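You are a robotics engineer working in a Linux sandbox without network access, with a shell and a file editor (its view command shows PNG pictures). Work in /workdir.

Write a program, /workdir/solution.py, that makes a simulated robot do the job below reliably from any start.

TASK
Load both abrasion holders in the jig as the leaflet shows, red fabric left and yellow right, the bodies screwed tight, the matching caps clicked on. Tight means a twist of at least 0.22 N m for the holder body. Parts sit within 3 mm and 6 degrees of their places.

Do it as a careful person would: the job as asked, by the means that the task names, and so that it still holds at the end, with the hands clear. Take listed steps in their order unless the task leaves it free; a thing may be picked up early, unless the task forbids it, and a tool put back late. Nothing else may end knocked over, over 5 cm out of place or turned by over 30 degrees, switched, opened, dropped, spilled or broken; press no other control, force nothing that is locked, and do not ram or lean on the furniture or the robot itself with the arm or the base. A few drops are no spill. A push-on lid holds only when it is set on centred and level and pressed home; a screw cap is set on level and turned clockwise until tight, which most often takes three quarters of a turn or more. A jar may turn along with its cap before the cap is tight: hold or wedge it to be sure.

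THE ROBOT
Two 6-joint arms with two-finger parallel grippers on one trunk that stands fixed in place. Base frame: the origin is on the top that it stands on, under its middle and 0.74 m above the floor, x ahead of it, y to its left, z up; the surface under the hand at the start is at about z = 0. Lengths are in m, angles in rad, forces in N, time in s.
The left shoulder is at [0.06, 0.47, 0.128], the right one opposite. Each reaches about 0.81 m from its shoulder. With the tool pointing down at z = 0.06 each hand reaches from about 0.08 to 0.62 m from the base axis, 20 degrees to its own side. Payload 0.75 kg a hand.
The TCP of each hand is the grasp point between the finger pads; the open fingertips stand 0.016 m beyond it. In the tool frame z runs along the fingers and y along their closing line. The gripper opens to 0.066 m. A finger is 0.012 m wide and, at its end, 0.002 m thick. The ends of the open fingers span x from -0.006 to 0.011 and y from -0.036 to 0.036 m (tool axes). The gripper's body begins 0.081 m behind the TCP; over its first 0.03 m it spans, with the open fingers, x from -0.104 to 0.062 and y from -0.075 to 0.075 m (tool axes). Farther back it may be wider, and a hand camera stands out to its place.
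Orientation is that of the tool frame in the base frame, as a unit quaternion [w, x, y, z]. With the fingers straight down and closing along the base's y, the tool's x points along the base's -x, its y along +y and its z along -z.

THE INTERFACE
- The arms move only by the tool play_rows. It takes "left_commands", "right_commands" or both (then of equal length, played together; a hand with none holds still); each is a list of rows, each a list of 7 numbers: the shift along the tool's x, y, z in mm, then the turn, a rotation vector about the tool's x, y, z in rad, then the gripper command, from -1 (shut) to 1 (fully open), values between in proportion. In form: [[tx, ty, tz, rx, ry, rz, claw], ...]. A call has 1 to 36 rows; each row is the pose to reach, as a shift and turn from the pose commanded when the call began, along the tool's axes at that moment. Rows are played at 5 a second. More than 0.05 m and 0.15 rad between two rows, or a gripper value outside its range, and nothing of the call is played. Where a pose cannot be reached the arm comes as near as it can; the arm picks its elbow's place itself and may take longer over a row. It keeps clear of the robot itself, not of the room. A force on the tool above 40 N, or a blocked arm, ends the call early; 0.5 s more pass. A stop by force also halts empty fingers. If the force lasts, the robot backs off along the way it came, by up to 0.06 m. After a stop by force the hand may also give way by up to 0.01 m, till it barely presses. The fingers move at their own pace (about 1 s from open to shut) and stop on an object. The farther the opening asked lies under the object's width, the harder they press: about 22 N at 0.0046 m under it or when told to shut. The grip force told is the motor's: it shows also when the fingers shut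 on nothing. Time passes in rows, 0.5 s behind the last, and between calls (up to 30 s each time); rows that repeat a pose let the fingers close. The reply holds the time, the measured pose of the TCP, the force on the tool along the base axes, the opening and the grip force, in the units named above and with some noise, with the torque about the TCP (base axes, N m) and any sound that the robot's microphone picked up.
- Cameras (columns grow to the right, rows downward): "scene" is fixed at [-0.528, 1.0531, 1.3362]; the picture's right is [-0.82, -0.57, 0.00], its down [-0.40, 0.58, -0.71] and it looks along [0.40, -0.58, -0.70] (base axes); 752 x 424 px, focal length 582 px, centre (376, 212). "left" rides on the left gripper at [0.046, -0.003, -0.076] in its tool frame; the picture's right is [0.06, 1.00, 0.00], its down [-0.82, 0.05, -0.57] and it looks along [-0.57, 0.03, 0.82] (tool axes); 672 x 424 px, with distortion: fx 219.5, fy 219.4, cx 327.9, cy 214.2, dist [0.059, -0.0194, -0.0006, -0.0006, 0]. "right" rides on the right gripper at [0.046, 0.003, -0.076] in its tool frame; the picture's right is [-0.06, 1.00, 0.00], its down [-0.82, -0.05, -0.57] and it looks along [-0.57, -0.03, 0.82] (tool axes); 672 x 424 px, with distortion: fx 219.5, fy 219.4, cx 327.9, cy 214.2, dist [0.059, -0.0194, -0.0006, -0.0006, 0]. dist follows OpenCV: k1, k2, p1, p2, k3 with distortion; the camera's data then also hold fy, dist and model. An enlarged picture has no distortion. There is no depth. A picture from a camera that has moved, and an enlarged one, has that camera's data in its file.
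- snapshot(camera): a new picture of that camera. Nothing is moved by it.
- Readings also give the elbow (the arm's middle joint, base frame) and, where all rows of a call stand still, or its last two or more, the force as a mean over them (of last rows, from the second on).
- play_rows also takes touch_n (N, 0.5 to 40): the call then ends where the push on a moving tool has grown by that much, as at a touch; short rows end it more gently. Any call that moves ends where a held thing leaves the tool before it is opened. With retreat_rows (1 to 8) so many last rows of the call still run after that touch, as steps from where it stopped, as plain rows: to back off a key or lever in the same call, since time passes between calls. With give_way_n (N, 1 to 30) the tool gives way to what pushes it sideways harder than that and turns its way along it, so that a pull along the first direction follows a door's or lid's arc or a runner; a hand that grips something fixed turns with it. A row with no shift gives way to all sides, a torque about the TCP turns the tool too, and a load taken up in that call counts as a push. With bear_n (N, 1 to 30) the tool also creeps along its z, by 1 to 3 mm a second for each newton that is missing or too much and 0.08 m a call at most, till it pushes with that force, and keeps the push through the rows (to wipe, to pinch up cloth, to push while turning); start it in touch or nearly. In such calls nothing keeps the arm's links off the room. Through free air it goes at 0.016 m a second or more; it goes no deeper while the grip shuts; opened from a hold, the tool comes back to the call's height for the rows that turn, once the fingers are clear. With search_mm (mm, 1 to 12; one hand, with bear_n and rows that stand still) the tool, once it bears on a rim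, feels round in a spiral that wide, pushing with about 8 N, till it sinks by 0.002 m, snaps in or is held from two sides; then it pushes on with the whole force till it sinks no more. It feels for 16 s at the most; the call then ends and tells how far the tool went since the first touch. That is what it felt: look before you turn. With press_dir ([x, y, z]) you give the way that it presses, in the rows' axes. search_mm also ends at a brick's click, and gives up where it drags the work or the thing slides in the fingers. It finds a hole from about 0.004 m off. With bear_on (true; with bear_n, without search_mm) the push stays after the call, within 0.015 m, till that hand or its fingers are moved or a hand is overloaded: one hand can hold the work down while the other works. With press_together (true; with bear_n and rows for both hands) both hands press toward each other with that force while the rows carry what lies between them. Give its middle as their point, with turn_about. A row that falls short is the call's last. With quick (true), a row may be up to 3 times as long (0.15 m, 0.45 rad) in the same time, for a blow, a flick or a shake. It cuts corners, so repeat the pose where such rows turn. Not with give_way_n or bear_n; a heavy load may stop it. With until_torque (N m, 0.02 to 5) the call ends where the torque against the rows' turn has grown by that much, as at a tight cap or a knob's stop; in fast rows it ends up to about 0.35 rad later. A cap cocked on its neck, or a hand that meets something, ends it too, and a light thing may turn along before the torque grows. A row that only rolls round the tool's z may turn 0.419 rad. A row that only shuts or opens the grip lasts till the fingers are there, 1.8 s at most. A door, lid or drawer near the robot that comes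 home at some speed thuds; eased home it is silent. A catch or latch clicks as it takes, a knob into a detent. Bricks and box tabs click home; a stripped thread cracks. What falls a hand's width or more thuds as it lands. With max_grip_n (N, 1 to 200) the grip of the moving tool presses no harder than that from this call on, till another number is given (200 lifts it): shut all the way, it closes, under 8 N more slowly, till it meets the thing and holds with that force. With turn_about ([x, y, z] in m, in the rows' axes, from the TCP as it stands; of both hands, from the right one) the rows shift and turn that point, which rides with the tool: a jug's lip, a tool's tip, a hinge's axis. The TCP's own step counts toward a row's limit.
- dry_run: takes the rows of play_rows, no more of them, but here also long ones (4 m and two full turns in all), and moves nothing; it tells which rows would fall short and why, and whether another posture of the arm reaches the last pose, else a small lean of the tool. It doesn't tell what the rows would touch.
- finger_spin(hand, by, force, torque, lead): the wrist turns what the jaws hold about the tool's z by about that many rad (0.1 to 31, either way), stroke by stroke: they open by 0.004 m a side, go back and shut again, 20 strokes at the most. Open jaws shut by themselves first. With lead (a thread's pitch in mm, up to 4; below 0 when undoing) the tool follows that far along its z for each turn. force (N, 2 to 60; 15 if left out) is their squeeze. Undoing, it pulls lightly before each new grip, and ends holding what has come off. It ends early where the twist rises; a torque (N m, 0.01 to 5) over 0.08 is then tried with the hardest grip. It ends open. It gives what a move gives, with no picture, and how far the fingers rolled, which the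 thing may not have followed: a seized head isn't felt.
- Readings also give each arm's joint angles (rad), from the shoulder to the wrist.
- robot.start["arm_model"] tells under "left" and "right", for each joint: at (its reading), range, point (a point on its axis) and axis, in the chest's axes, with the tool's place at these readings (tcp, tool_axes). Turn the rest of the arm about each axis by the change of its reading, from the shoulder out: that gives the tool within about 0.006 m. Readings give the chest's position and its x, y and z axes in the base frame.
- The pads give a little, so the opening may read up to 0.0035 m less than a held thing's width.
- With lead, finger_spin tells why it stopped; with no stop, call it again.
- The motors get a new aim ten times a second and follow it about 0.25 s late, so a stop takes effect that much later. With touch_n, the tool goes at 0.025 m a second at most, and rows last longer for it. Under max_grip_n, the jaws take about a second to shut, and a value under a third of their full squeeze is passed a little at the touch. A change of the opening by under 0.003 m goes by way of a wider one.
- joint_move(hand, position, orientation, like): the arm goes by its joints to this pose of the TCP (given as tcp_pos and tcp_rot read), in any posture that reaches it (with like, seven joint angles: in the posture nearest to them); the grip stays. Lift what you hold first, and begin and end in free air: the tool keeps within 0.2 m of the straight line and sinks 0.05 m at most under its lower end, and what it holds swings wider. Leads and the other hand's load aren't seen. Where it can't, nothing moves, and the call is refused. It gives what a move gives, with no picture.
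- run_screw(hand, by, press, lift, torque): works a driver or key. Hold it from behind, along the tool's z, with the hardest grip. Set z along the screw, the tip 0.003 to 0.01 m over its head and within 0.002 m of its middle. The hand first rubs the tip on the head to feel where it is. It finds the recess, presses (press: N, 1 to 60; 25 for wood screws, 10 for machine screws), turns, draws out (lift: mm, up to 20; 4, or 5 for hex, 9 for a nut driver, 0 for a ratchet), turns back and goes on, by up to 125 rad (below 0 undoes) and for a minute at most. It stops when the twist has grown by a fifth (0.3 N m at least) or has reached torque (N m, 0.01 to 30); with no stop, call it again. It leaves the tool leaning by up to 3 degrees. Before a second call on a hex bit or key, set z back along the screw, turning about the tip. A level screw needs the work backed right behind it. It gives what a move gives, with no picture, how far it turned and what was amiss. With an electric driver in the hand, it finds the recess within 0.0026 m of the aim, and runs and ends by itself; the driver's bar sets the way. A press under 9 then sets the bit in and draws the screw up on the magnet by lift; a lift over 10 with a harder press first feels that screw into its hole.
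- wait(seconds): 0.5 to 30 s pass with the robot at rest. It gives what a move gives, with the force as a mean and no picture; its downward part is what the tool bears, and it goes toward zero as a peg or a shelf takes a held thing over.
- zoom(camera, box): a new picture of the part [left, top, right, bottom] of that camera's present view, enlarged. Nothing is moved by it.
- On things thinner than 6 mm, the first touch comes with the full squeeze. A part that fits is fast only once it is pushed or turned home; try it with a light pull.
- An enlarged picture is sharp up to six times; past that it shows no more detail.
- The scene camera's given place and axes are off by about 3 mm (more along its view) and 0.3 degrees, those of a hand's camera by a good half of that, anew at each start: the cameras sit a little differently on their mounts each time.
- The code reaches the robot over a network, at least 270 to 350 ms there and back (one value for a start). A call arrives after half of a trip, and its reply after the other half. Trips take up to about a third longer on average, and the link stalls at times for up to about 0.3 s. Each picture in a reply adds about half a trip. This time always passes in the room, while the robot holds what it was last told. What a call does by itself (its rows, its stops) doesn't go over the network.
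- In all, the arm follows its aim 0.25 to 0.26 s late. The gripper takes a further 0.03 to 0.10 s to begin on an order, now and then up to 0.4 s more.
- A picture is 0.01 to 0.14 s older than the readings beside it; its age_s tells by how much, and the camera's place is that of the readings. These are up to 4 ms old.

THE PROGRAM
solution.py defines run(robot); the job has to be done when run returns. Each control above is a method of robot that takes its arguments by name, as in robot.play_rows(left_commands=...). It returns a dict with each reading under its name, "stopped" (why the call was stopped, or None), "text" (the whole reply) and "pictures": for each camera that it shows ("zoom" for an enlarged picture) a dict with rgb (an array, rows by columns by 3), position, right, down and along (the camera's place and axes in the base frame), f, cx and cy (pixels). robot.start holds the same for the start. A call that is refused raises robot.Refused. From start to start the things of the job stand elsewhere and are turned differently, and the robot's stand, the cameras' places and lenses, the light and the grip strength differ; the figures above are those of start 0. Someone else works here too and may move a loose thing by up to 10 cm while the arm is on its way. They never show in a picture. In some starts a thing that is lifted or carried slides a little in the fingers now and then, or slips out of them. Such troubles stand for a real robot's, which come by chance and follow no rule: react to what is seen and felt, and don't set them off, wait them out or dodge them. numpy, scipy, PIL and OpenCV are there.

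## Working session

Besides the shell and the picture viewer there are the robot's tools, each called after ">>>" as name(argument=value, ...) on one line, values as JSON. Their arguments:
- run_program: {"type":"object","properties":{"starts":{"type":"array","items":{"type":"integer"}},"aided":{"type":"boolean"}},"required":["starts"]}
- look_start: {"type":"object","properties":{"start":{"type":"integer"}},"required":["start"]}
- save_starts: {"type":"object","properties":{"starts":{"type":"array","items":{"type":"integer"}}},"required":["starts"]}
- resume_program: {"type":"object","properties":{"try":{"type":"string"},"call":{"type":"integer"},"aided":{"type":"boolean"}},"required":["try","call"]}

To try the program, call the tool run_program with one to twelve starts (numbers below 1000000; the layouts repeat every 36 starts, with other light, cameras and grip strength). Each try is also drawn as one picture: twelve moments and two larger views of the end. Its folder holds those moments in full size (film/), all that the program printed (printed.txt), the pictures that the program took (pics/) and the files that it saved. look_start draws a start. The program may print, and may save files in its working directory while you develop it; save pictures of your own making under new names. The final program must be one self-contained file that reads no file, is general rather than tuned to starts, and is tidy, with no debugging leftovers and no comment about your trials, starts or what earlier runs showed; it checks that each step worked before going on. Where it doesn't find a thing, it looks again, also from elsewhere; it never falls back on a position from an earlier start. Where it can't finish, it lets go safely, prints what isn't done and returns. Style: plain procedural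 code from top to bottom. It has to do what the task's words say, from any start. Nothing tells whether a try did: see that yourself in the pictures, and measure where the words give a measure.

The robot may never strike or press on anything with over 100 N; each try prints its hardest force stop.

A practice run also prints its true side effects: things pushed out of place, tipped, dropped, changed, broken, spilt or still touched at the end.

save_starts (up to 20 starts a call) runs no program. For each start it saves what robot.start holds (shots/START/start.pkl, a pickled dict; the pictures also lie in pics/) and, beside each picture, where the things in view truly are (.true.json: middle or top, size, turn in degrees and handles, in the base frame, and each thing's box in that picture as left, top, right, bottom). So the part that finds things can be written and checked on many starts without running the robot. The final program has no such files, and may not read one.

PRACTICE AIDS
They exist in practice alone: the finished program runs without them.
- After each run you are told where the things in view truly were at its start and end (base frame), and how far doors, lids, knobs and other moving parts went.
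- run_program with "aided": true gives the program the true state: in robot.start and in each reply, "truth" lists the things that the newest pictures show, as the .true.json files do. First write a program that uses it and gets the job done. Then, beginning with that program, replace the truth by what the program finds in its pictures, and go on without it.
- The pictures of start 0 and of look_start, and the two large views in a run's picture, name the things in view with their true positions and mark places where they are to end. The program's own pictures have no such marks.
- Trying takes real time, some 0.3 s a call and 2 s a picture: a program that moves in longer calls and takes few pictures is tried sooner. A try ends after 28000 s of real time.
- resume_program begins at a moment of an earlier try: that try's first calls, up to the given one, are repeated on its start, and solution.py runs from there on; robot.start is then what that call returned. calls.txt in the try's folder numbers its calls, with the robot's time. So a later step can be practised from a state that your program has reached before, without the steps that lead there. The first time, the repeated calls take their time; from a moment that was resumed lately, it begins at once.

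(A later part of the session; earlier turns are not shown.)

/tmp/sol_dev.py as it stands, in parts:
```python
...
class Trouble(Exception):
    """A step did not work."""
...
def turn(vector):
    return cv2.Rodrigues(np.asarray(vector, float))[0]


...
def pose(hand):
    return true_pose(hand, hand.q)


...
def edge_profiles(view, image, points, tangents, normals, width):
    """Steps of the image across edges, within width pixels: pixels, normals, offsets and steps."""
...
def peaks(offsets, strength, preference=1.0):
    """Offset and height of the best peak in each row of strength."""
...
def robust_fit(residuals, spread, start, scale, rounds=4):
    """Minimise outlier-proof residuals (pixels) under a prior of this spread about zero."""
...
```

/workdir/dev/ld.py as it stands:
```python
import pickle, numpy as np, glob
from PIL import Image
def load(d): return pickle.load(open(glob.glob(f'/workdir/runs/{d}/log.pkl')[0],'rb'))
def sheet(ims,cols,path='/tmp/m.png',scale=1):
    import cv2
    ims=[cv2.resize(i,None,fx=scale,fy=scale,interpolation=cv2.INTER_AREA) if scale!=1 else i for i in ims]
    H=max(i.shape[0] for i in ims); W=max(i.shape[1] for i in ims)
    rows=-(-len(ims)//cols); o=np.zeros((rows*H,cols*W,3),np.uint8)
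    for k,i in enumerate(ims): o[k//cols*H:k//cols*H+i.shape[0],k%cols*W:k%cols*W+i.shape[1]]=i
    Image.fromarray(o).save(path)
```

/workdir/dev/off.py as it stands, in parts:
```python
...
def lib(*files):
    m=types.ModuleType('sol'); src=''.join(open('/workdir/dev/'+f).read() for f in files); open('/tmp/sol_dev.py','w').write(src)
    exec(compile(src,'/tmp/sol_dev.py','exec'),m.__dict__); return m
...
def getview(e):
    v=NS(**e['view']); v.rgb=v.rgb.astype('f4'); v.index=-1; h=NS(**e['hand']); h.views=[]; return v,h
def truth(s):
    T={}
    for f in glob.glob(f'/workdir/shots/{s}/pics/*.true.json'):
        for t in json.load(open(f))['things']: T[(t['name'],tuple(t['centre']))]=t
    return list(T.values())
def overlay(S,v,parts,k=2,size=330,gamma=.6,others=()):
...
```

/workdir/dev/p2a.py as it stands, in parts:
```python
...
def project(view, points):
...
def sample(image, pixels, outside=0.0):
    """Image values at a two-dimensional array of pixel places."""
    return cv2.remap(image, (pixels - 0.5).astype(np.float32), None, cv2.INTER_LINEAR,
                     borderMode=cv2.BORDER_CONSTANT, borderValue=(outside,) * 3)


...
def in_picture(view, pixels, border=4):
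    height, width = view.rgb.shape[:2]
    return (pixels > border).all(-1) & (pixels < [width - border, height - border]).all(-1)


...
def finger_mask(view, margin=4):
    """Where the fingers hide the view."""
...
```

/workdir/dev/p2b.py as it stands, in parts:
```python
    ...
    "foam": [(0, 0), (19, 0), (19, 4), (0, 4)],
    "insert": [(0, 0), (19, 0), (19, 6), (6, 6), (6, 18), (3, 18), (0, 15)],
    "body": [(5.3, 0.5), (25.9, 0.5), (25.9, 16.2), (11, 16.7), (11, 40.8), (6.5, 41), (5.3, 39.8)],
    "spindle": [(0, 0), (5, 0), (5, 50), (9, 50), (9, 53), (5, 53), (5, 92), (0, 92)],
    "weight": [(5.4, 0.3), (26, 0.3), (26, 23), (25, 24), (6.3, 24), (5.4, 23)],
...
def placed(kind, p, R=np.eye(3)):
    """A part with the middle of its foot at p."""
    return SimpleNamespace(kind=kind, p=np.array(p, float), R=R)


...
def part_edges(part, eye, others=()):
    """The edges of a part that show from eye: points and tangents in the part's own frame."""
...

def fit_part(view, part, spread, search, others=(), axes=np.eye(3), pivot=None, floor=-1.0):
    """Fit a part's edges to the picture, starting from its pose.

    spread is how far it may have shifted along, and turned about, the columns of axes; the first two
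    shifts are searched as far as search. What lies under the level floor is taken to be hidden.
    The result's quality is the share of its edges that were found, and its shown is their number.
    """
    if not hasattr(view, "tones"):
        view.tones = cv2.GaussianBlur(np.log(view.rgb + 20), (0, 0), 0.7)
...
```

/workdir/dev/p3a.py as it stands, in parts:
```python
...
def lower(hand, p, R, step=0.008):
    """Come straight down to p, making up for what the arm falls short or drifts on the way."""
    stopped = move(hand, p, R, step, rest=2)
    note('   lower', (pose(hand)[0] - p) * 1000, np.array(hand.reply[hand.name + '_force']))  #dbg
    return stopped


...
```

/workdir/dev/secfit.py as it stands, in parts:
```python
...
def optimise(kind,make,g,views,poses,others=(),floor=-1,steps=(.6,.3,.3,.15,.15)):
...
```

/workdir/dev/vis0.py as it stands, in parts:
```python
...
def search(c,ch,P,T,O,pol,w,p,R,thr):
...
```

View /tmp/m.png

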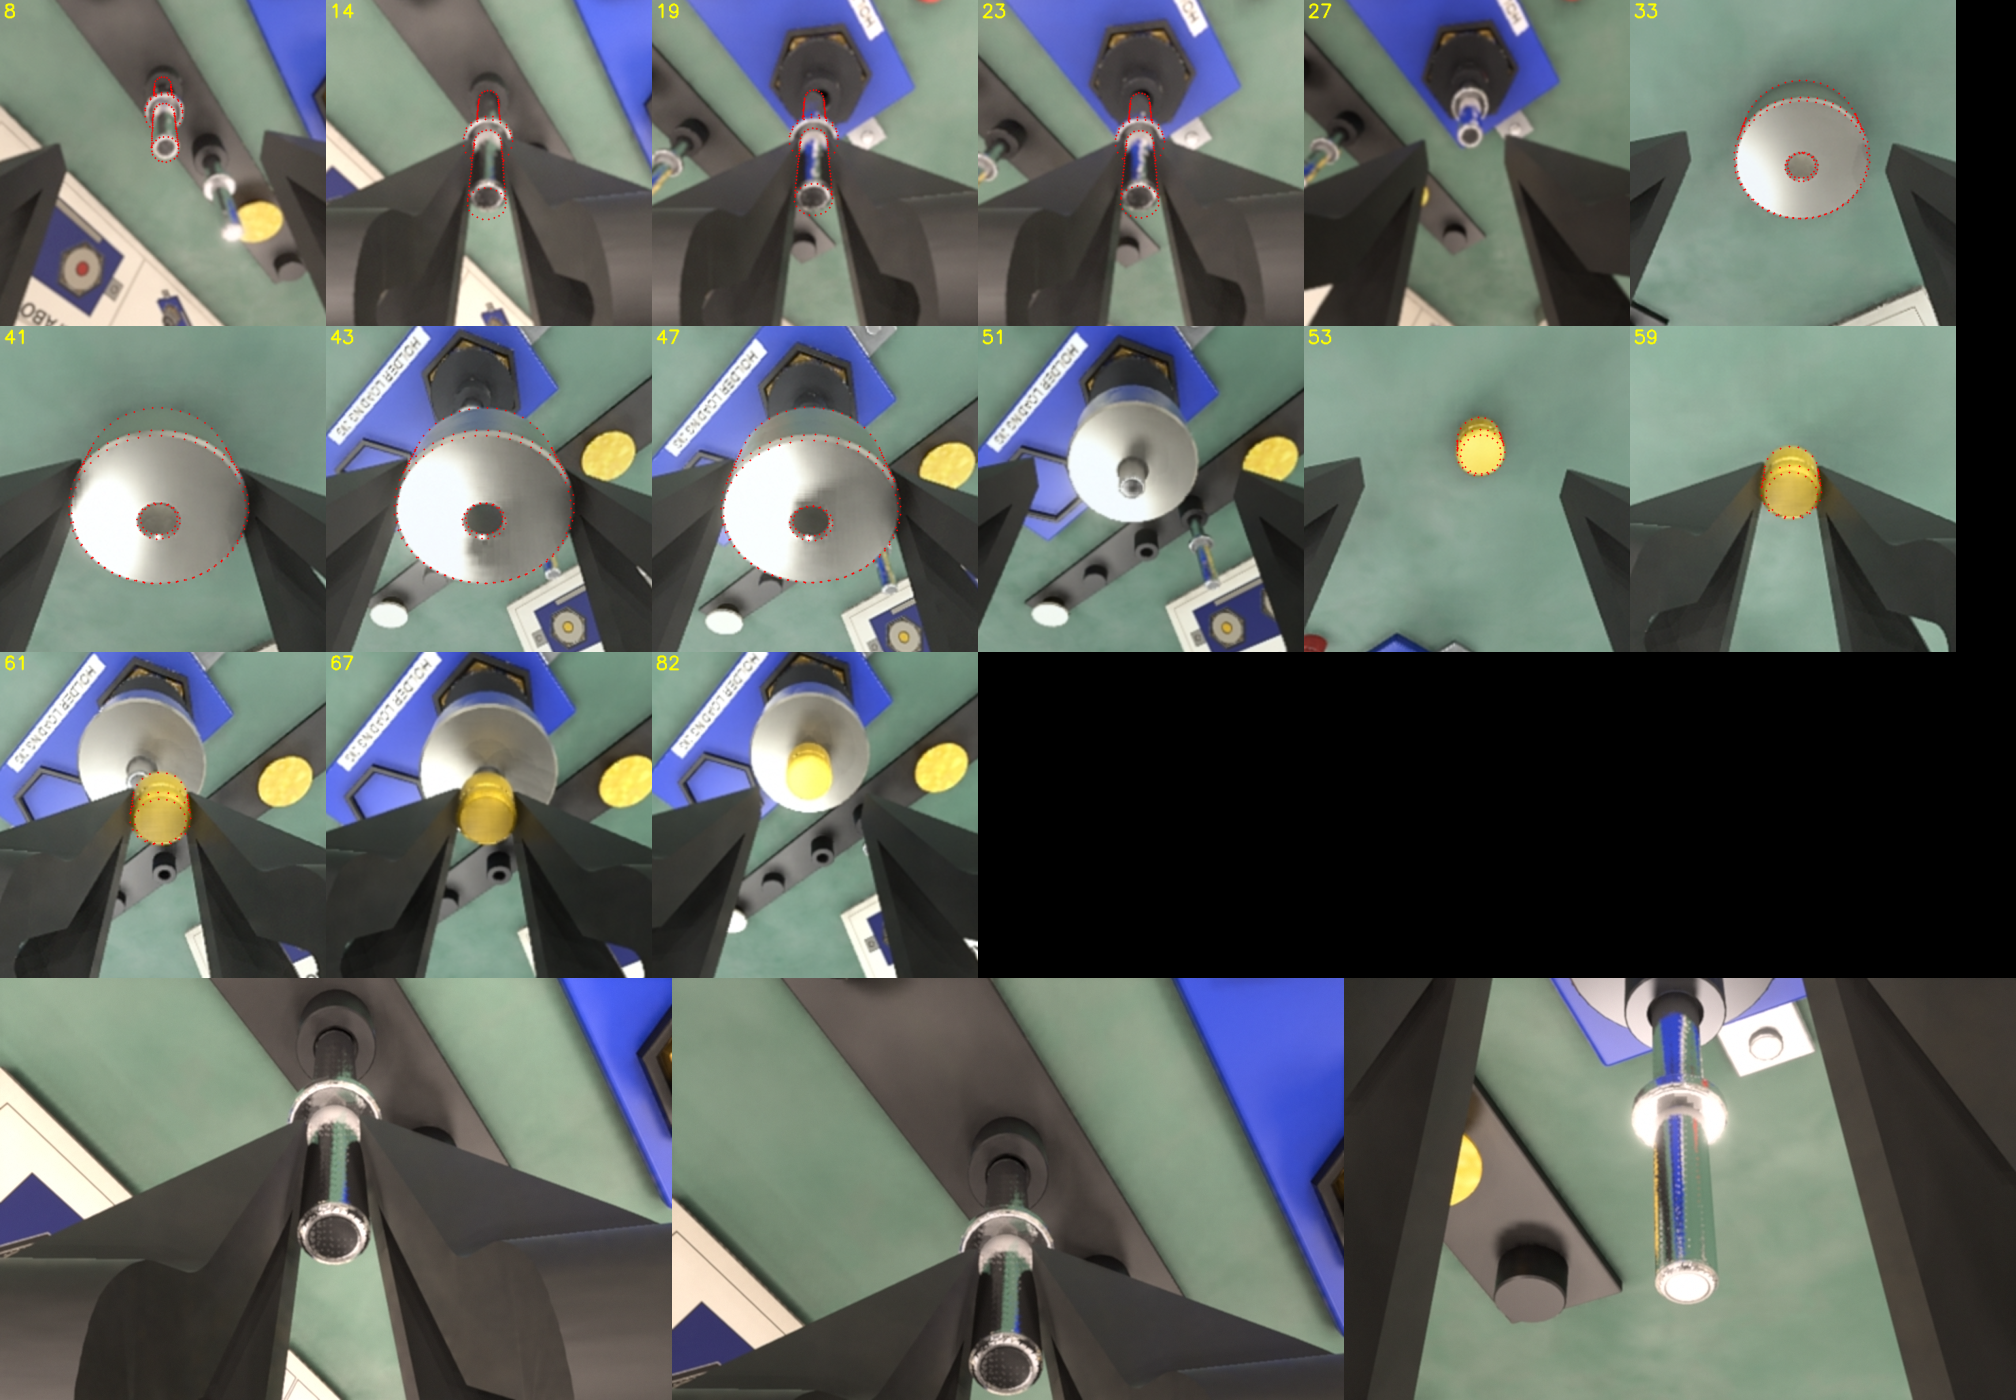

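```bash
cd /workdir/dev
cat > t5.py <<'E'
from off import *
import cv2
S=lib('p1.py','p2a.py','p2b.py')
for s in range(20):
    for t in truth(s):
        if t['name']=='leaflet': print(s,t['centre'],t['size'],t['yaw'],t['foot_top_z'],t.get('tilt'))
Z={'ring nut':(.0075,.0235),'steel insert':(.005,.013),'loading weight':(.024,.016),'holder body':(.016,.019),'red marker cap':(.016,.003),'yellow marker cap':(.016,.003),'foam disc':(.023,.008),'red fabric disc':(.021,.008),'yellow fabric disc':(.021,.008)}
R={}
for d in sorted(glob.glob('../runs/007_*')):
    s=int(d.split('start')[1]); L=load(os.path.basename(d))['log']; jig=[e for e in L if e['kind']=='jig'][0]['jig']; T=truth(s)
    sp=[t['centre'] for t in T if t['name']=='spindle']; ty=min((-.09,-.04,.01,.06),key=lambda y:sum(min(abs(c[1]-y-.026),abs(c[1]-y+.026)) for c in sp)); off=jig-[sp[0][0]-.1,ty,0]
    for h in('left','right'):
        for e in [e for e in L if e['kind']=='pic' and e['h']==h][-3:]:
            v,_=getview(e); m=S.finger_mask(v); lg=np.log(cv2.GaussianBlur(v.rgb,(0,0),.7)+8); g=lg[...,1]-(lg[...,0]+lg[...,2])/2
            ok=(m==0); sel=ok&(g>np.percentile(g[ok],60)); mat=np.median(lg[sel],0); rel=lg-mat
            R.setdefault('matabs',[]).append([mat[1],mat[0]-mat[1],mat[2]-mat[1]]); 
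            rr=rel[sel]; R.setdefault('mat',[]).extend(np.c_[rr[:,1],rr[:,0]-rr[:,1],rr[:,2]-rr[:,1]][::200])
            for t in T:
                if t['name'] not in Z or t['tilt']>5: continue
                z,r=Z[t['name']]; a=np.arange(8)*np.pi/4; P=np.r_[t['centre'][:2],z]+off+np.c_[np.cos(a),np.sin(a),0*a]*r; u=S.project(v,P)
                if S.in_picture(v,u).all() and S.sample(m,u[None]).max()==0 and np.linalg.norm(P[0,:2]-v.p[:2])<.3:
                    c=np.median(S.sample(rel,u[None])[0],0); R.setdefault(t['name'],[]).append([c[1],c[0]-c[1],c[2]-c[1]])
for k,v in R.items(): print(k,len(v),np.percentile(v,[0,10,50,90,100] if k!='mat' else [1,10,50,90,99],axis=0).T.round(2).tolist())
E
python3 t5.py
```

```text
matabs 36 [[4.85, 4.93, 4.99, 5.08, 5.12], [-0.29, -0.25, -0.24, -0.19, -0.17], [-0.17, -0.16, -0.11, -0.08, -0.06]]
mat 13389 [[-0.48, -0.12, 0.0, 0.05, 0.19], [-0.04, -0.02, 0.0, 0.03, 0.38], [-0.57, -0.01, 0.0, 0.01, 0.02]]
loading weight 15 [[0.0, 0.08, 0.44, 0.58, 0.6], [0.18, 0.2, 0.24, 0.25, 0.25], [0.04, 0.05, 0.06, 0.11, 0.11]]
holder body 12 [[-1.08, -1.07, -0.65, -0.14, 0.28], [0.17, 0.18, 0.2, 0.21, 0.22], [0.14, 0.14, 0.15, 0.16, 0.17]]
yellow marker cap 9 [[0.45, 0.47, 0.52, 0.53, 0.53], [0.19, 0.21, 0.25, 0.29, 0.29], [-0.76, -0.62, -0.54, -0.24, -0.23]]
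ring nut 10 [[-0.25, -0.21, -0.11, 0.19, 0.27], [0.31, 0.34, 0.4, 0.43, 0.43], [-0.6, -0.54, -0.5, -0.31, -0.26]]
foam disc 14 [[0.45, 0.48, 0.52, 0.55, 0.56], [0.19, 0.2, 0.22, 0.25, 0.25], [0.05, 0.06, 0.08, 0.1, 0.11]]
steel insert 14 [[-0.05, -0.01, 0.21, 0.46, 0.53], [0.18, 0.21, 0.23, 0.24, 0.25], [0.04, 0.04, 0.05, 0.1, 0.12]]
yellow fabric disc 5 [[0.38, 0.38, 0.4, 0.42, 0.42], [0.31, 0.31, 0.31, 0.36, 0.36], [-0.7, -0.69, -0.6, -0.58, -0.58]]
red marker cap 9 [[-0.53, -0.44, -0.27, -0.18, -0.17], [0.89, 0.9, 0.96, 1.18, 1.2], [0.03, 0.05, 0.06, 0.08, 0.08]]
red fabric disc 3 [[-0.51, -0.5, -0.44, -0.4, -0.39], [1.04, 1.04, 1.04, 1.04, 1.05], [0.04, 0.05, 0.06, 0.06, 0.06]]
```

```bash
cd /workdir/dev; python3 - <<'E'
s=open('p2b.py').read()
a=s.index('def fit_part(')
s=s[:a]+'''def prepare(view):
    """Add to a view what the fits need: its tones, what the fingers hide, and its colours against the mat's."""
    if hasattr(view, "tones"):
        return
    view.tones = cv2.GaussianBlur(np.log(view.rgb + 15), (0, 0), 0.7)
    view.hidden = finger_mask(view)
    light = view.tones[..., 1]
    red, blue = view.tones[..., 0] - light, view.tones[..., 2] - light
    mat = (view.hidden == 0) & (red < -0.09) & (blue < -0.01)
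    if mat.sum() < 500:
        mat = view.hidden == 0
    light, red, blue = (channel - np.median(channel[mat][::7]) for channel in (light, red, blue))

    def ramp(values, zero, one):
        return np.clip((values - zero) / (one - zero), 0, 1)

    grey = ramp(red, 0.06, 0.13) * ramp(red, 0.5, 0.4) * ramp(blue, -0.18, -0.08) * ramp(blue, 0.4, 0.3)
    view.colours = {"red": ramp(red, 0.45, 0.7),
                    "yellow": ramp(blue, -0.08, -0.2) * ramp(red, 0.04, 0.12) * ramp(red, 0.75, 0.6),
                    "pale": grey * ramp(light, -0.5, -0.25),
                    "black": np.maximum(grey * ramp(light, 0.5, 0.0), ramp(light, -0.4, -0.7) * ramp(red, 0.5, 0.4))}


def free_edges(view, part, others, floor):
    """The part's edges that show in the view: points in the part's frame, and tangents in the world."""
    points, tangents = part_edges(part, view.p, others)
    world = part.p + points @ part.R.T
    pixels = project(view, world)
    free = in_picture(view, pixels) & (world[:, 2] > floor)
    if free.any():
        free &= sample(view.hidden, pixels[None])[0] < 0.1
    if free.sum() < 15:
        raise Trouble("a part is out of sight")
    return points[free], tangents[free] @ part.R.T


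def support(view, part, others=(), floor=-1.0):
    """How well the picture bears out a part at this pose, from 0 to 1."""
    prepare(view)
    try:
        points, tangents = free_edges(view, part, others, floor)
    except Trouble:
        return 0.0
    offsets, steps = edge_profiles(view, view.tones, part.p + points @ part.R.T, tangents, tangents, 2)[2:]
    strength = np.linalg.norm(steps, axis=2)
    on_edge = strength[:, np.abs(offsets) < 0.6].max(1)
    return np.mean(np.minimum(on_edge / 0.25, 1) * (on_edge / (strength.max(1) + 1e-6)) ** 2)


def fit_part(view, part, spread, search, others=(), axes=np.eye(3), pivot=None, floor=-1.0):
    """Fit a part's edges to the picture, starting from its pose. The result also holds its support.

    spread is how far it may have shifted along, and turned about, the columns of axes; the first two
    shifts are searched as far as search. What lies under the level floor is taken to be hidden.
    """
    prepare(view)
    pivot = part.p if pivot is None else pivot
    spread = np.maximum(spread, 1e-6)

    def moved(x):
        R = turn(axes @ x[3:])
        return placed(part.kind, pivot + R @ (part.p - pivot) + axes @ x[:3], R @ part.R)

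    def profiles(x, width):
        start = moved(x)
        points, tangents = free_edges(view, start, others, floor)
        pixels, across, offsets, steps = edge_profiles(view, view.tones, start.p + points @ start.R.T,
                                                       tangents, tangents, width)

        def shifts(x):
            at = moved(x)
            return ((project(view, at.p + points @ at.R.T) - pixels) * across).sum(1)

        return offsets, np.linalg.norm(steps, axis=2), shifts

    x = np.zeros(6)
    scale = view.focus[0] / max((part.p - view.p) @ view.R[:, 2], 0.05)
    try:
        for reach in (search, search / 3):
            offsets, strength, shifts = profiles(x, int(np.clip(1.8 * reach * scale, 3, 90)))
            slope = np.stack([shifts(x + 1e-4 * np.eye(6)[i]) / 1e-4 for i in (0, 1)])
            strength = cv2.GaussianBlur(np.minimum(strength, 0.35), (0, 1), max(0.5, reach * scale / 7))
            grid = np.stack(np.meshgrid(*[np.linspace(-reach, reach, 29)] * 2), -1).reshape(-1, 2)
            columns = np.clip(np.rint((grid @ slope - offsets[0]) * 2).astype(int), 0, len(offsets) - 1)
            scores = strength[np.arange(len(strength)), columns].mean(1)
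            x[:2] += grid[(scores * (1 - 0.02 * (((x[:2] + grid) / spread[:2]) ** 2).sum(1))).argmax()]
        for width in (0.0009, 0.0006, 0.0004):
            width = max(1.5, np.round(width * scale * 2) / 2)
            offsets, strength, shifts = profiles(x, width)
            offset, peak = peaks(offsets, strength, np.exp(-(offsets[1:-1] / width) ** 2))
            x = robust_fit(lambda x: (shifts(x) - offset)[peak > 0.07], spread, x, width / 3, 2)[0]
    except Trouble:
        x = np.zeros(6)
    fitted = moved(x)
    fitted.support = support(view, fitted, others, floor)
    fitted.x = x  #dbg
    return fitted
'''
s=s.replace('"insert": [(0, 0), (19, 0), (19, 6), (6, 6), (6, 18), (3, 18), (0, 15)]','"insert": [(0, 0), (19, 0), (19, 6), (18, 7), (6, 7), (6, 17), (4.5, 18.5), (0, 18.5)]')
s=s.replace('"spindle": [(0, 0), (5, 0), (5, 50), (9, 50), (9, 53), (5, 53), (5, 92), (0, 92)]','"spindle": [(0, 0), (5, 0), (5, 50.5), (9, 50.5), (9, 53.7), (5, 53.7), (5, 90.7), (3.7, 92), (0, 92)]')
open('p2b.py','w').write(s)
E
cat > t6.py <<'E'
from secfit import *
L=load('010_start0')['log']; L9=load('009_start0')['log']; L13=load('013_start0')['log']; ims=[]
e=[e for e in L if e.get('name')=='insert'][0]; v=getview(e)[0]; P=np.array([.262,.01,0]); nut=S.placed('nut',P+[0,0,.008])
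mk=lambda h,c,r,H,c2:[(0,0),(19,0),(19,h-c),(19-c,h),(r,h),(r,H-c2),(r-c2,H),(0,H)]
v2=getview(L9[100])[0]
ims+=optimise('insert',mk,[7,1,6,18.5,1.5],[v],[S.placed('insert',P+[0,0,.0162])],others=[nut])
ims.append(overlay(S,v2,[S.fit_part(v2,S.placed('insert',[.153,-.184,0]),np.array([.01,.01,.001,0,0,0]),.005)],k=6))
e=[e for e in L13 if e.get('tag')=='sidez'][0]; v=getview(e)[0]
mk=lambda zf,t,c,c2:[(0,0),(5,0),(5,zf),(9,zf),(9,zf+t-c2),(9-c2,zf+t),(5,zf+t),(5,92-c),(5-c,92),(0,92)]
ims+=optimise('spindle',mk,[50.5,3.2,1.3,.5],[v],[S.placed('spindle',P+[0,0,.038])],floor=.058)
sheet(ims,3)
E
python3 t6.py
```

```text
insert [ 6.1   0.1   5.1  17.3   0.15] 0.614 [array([262.1,  10. ,  15.8])]
spindle [50.05  2.3   1.75  0.05] 0.446 [array([262.1,  10.1,  37.7])]
```

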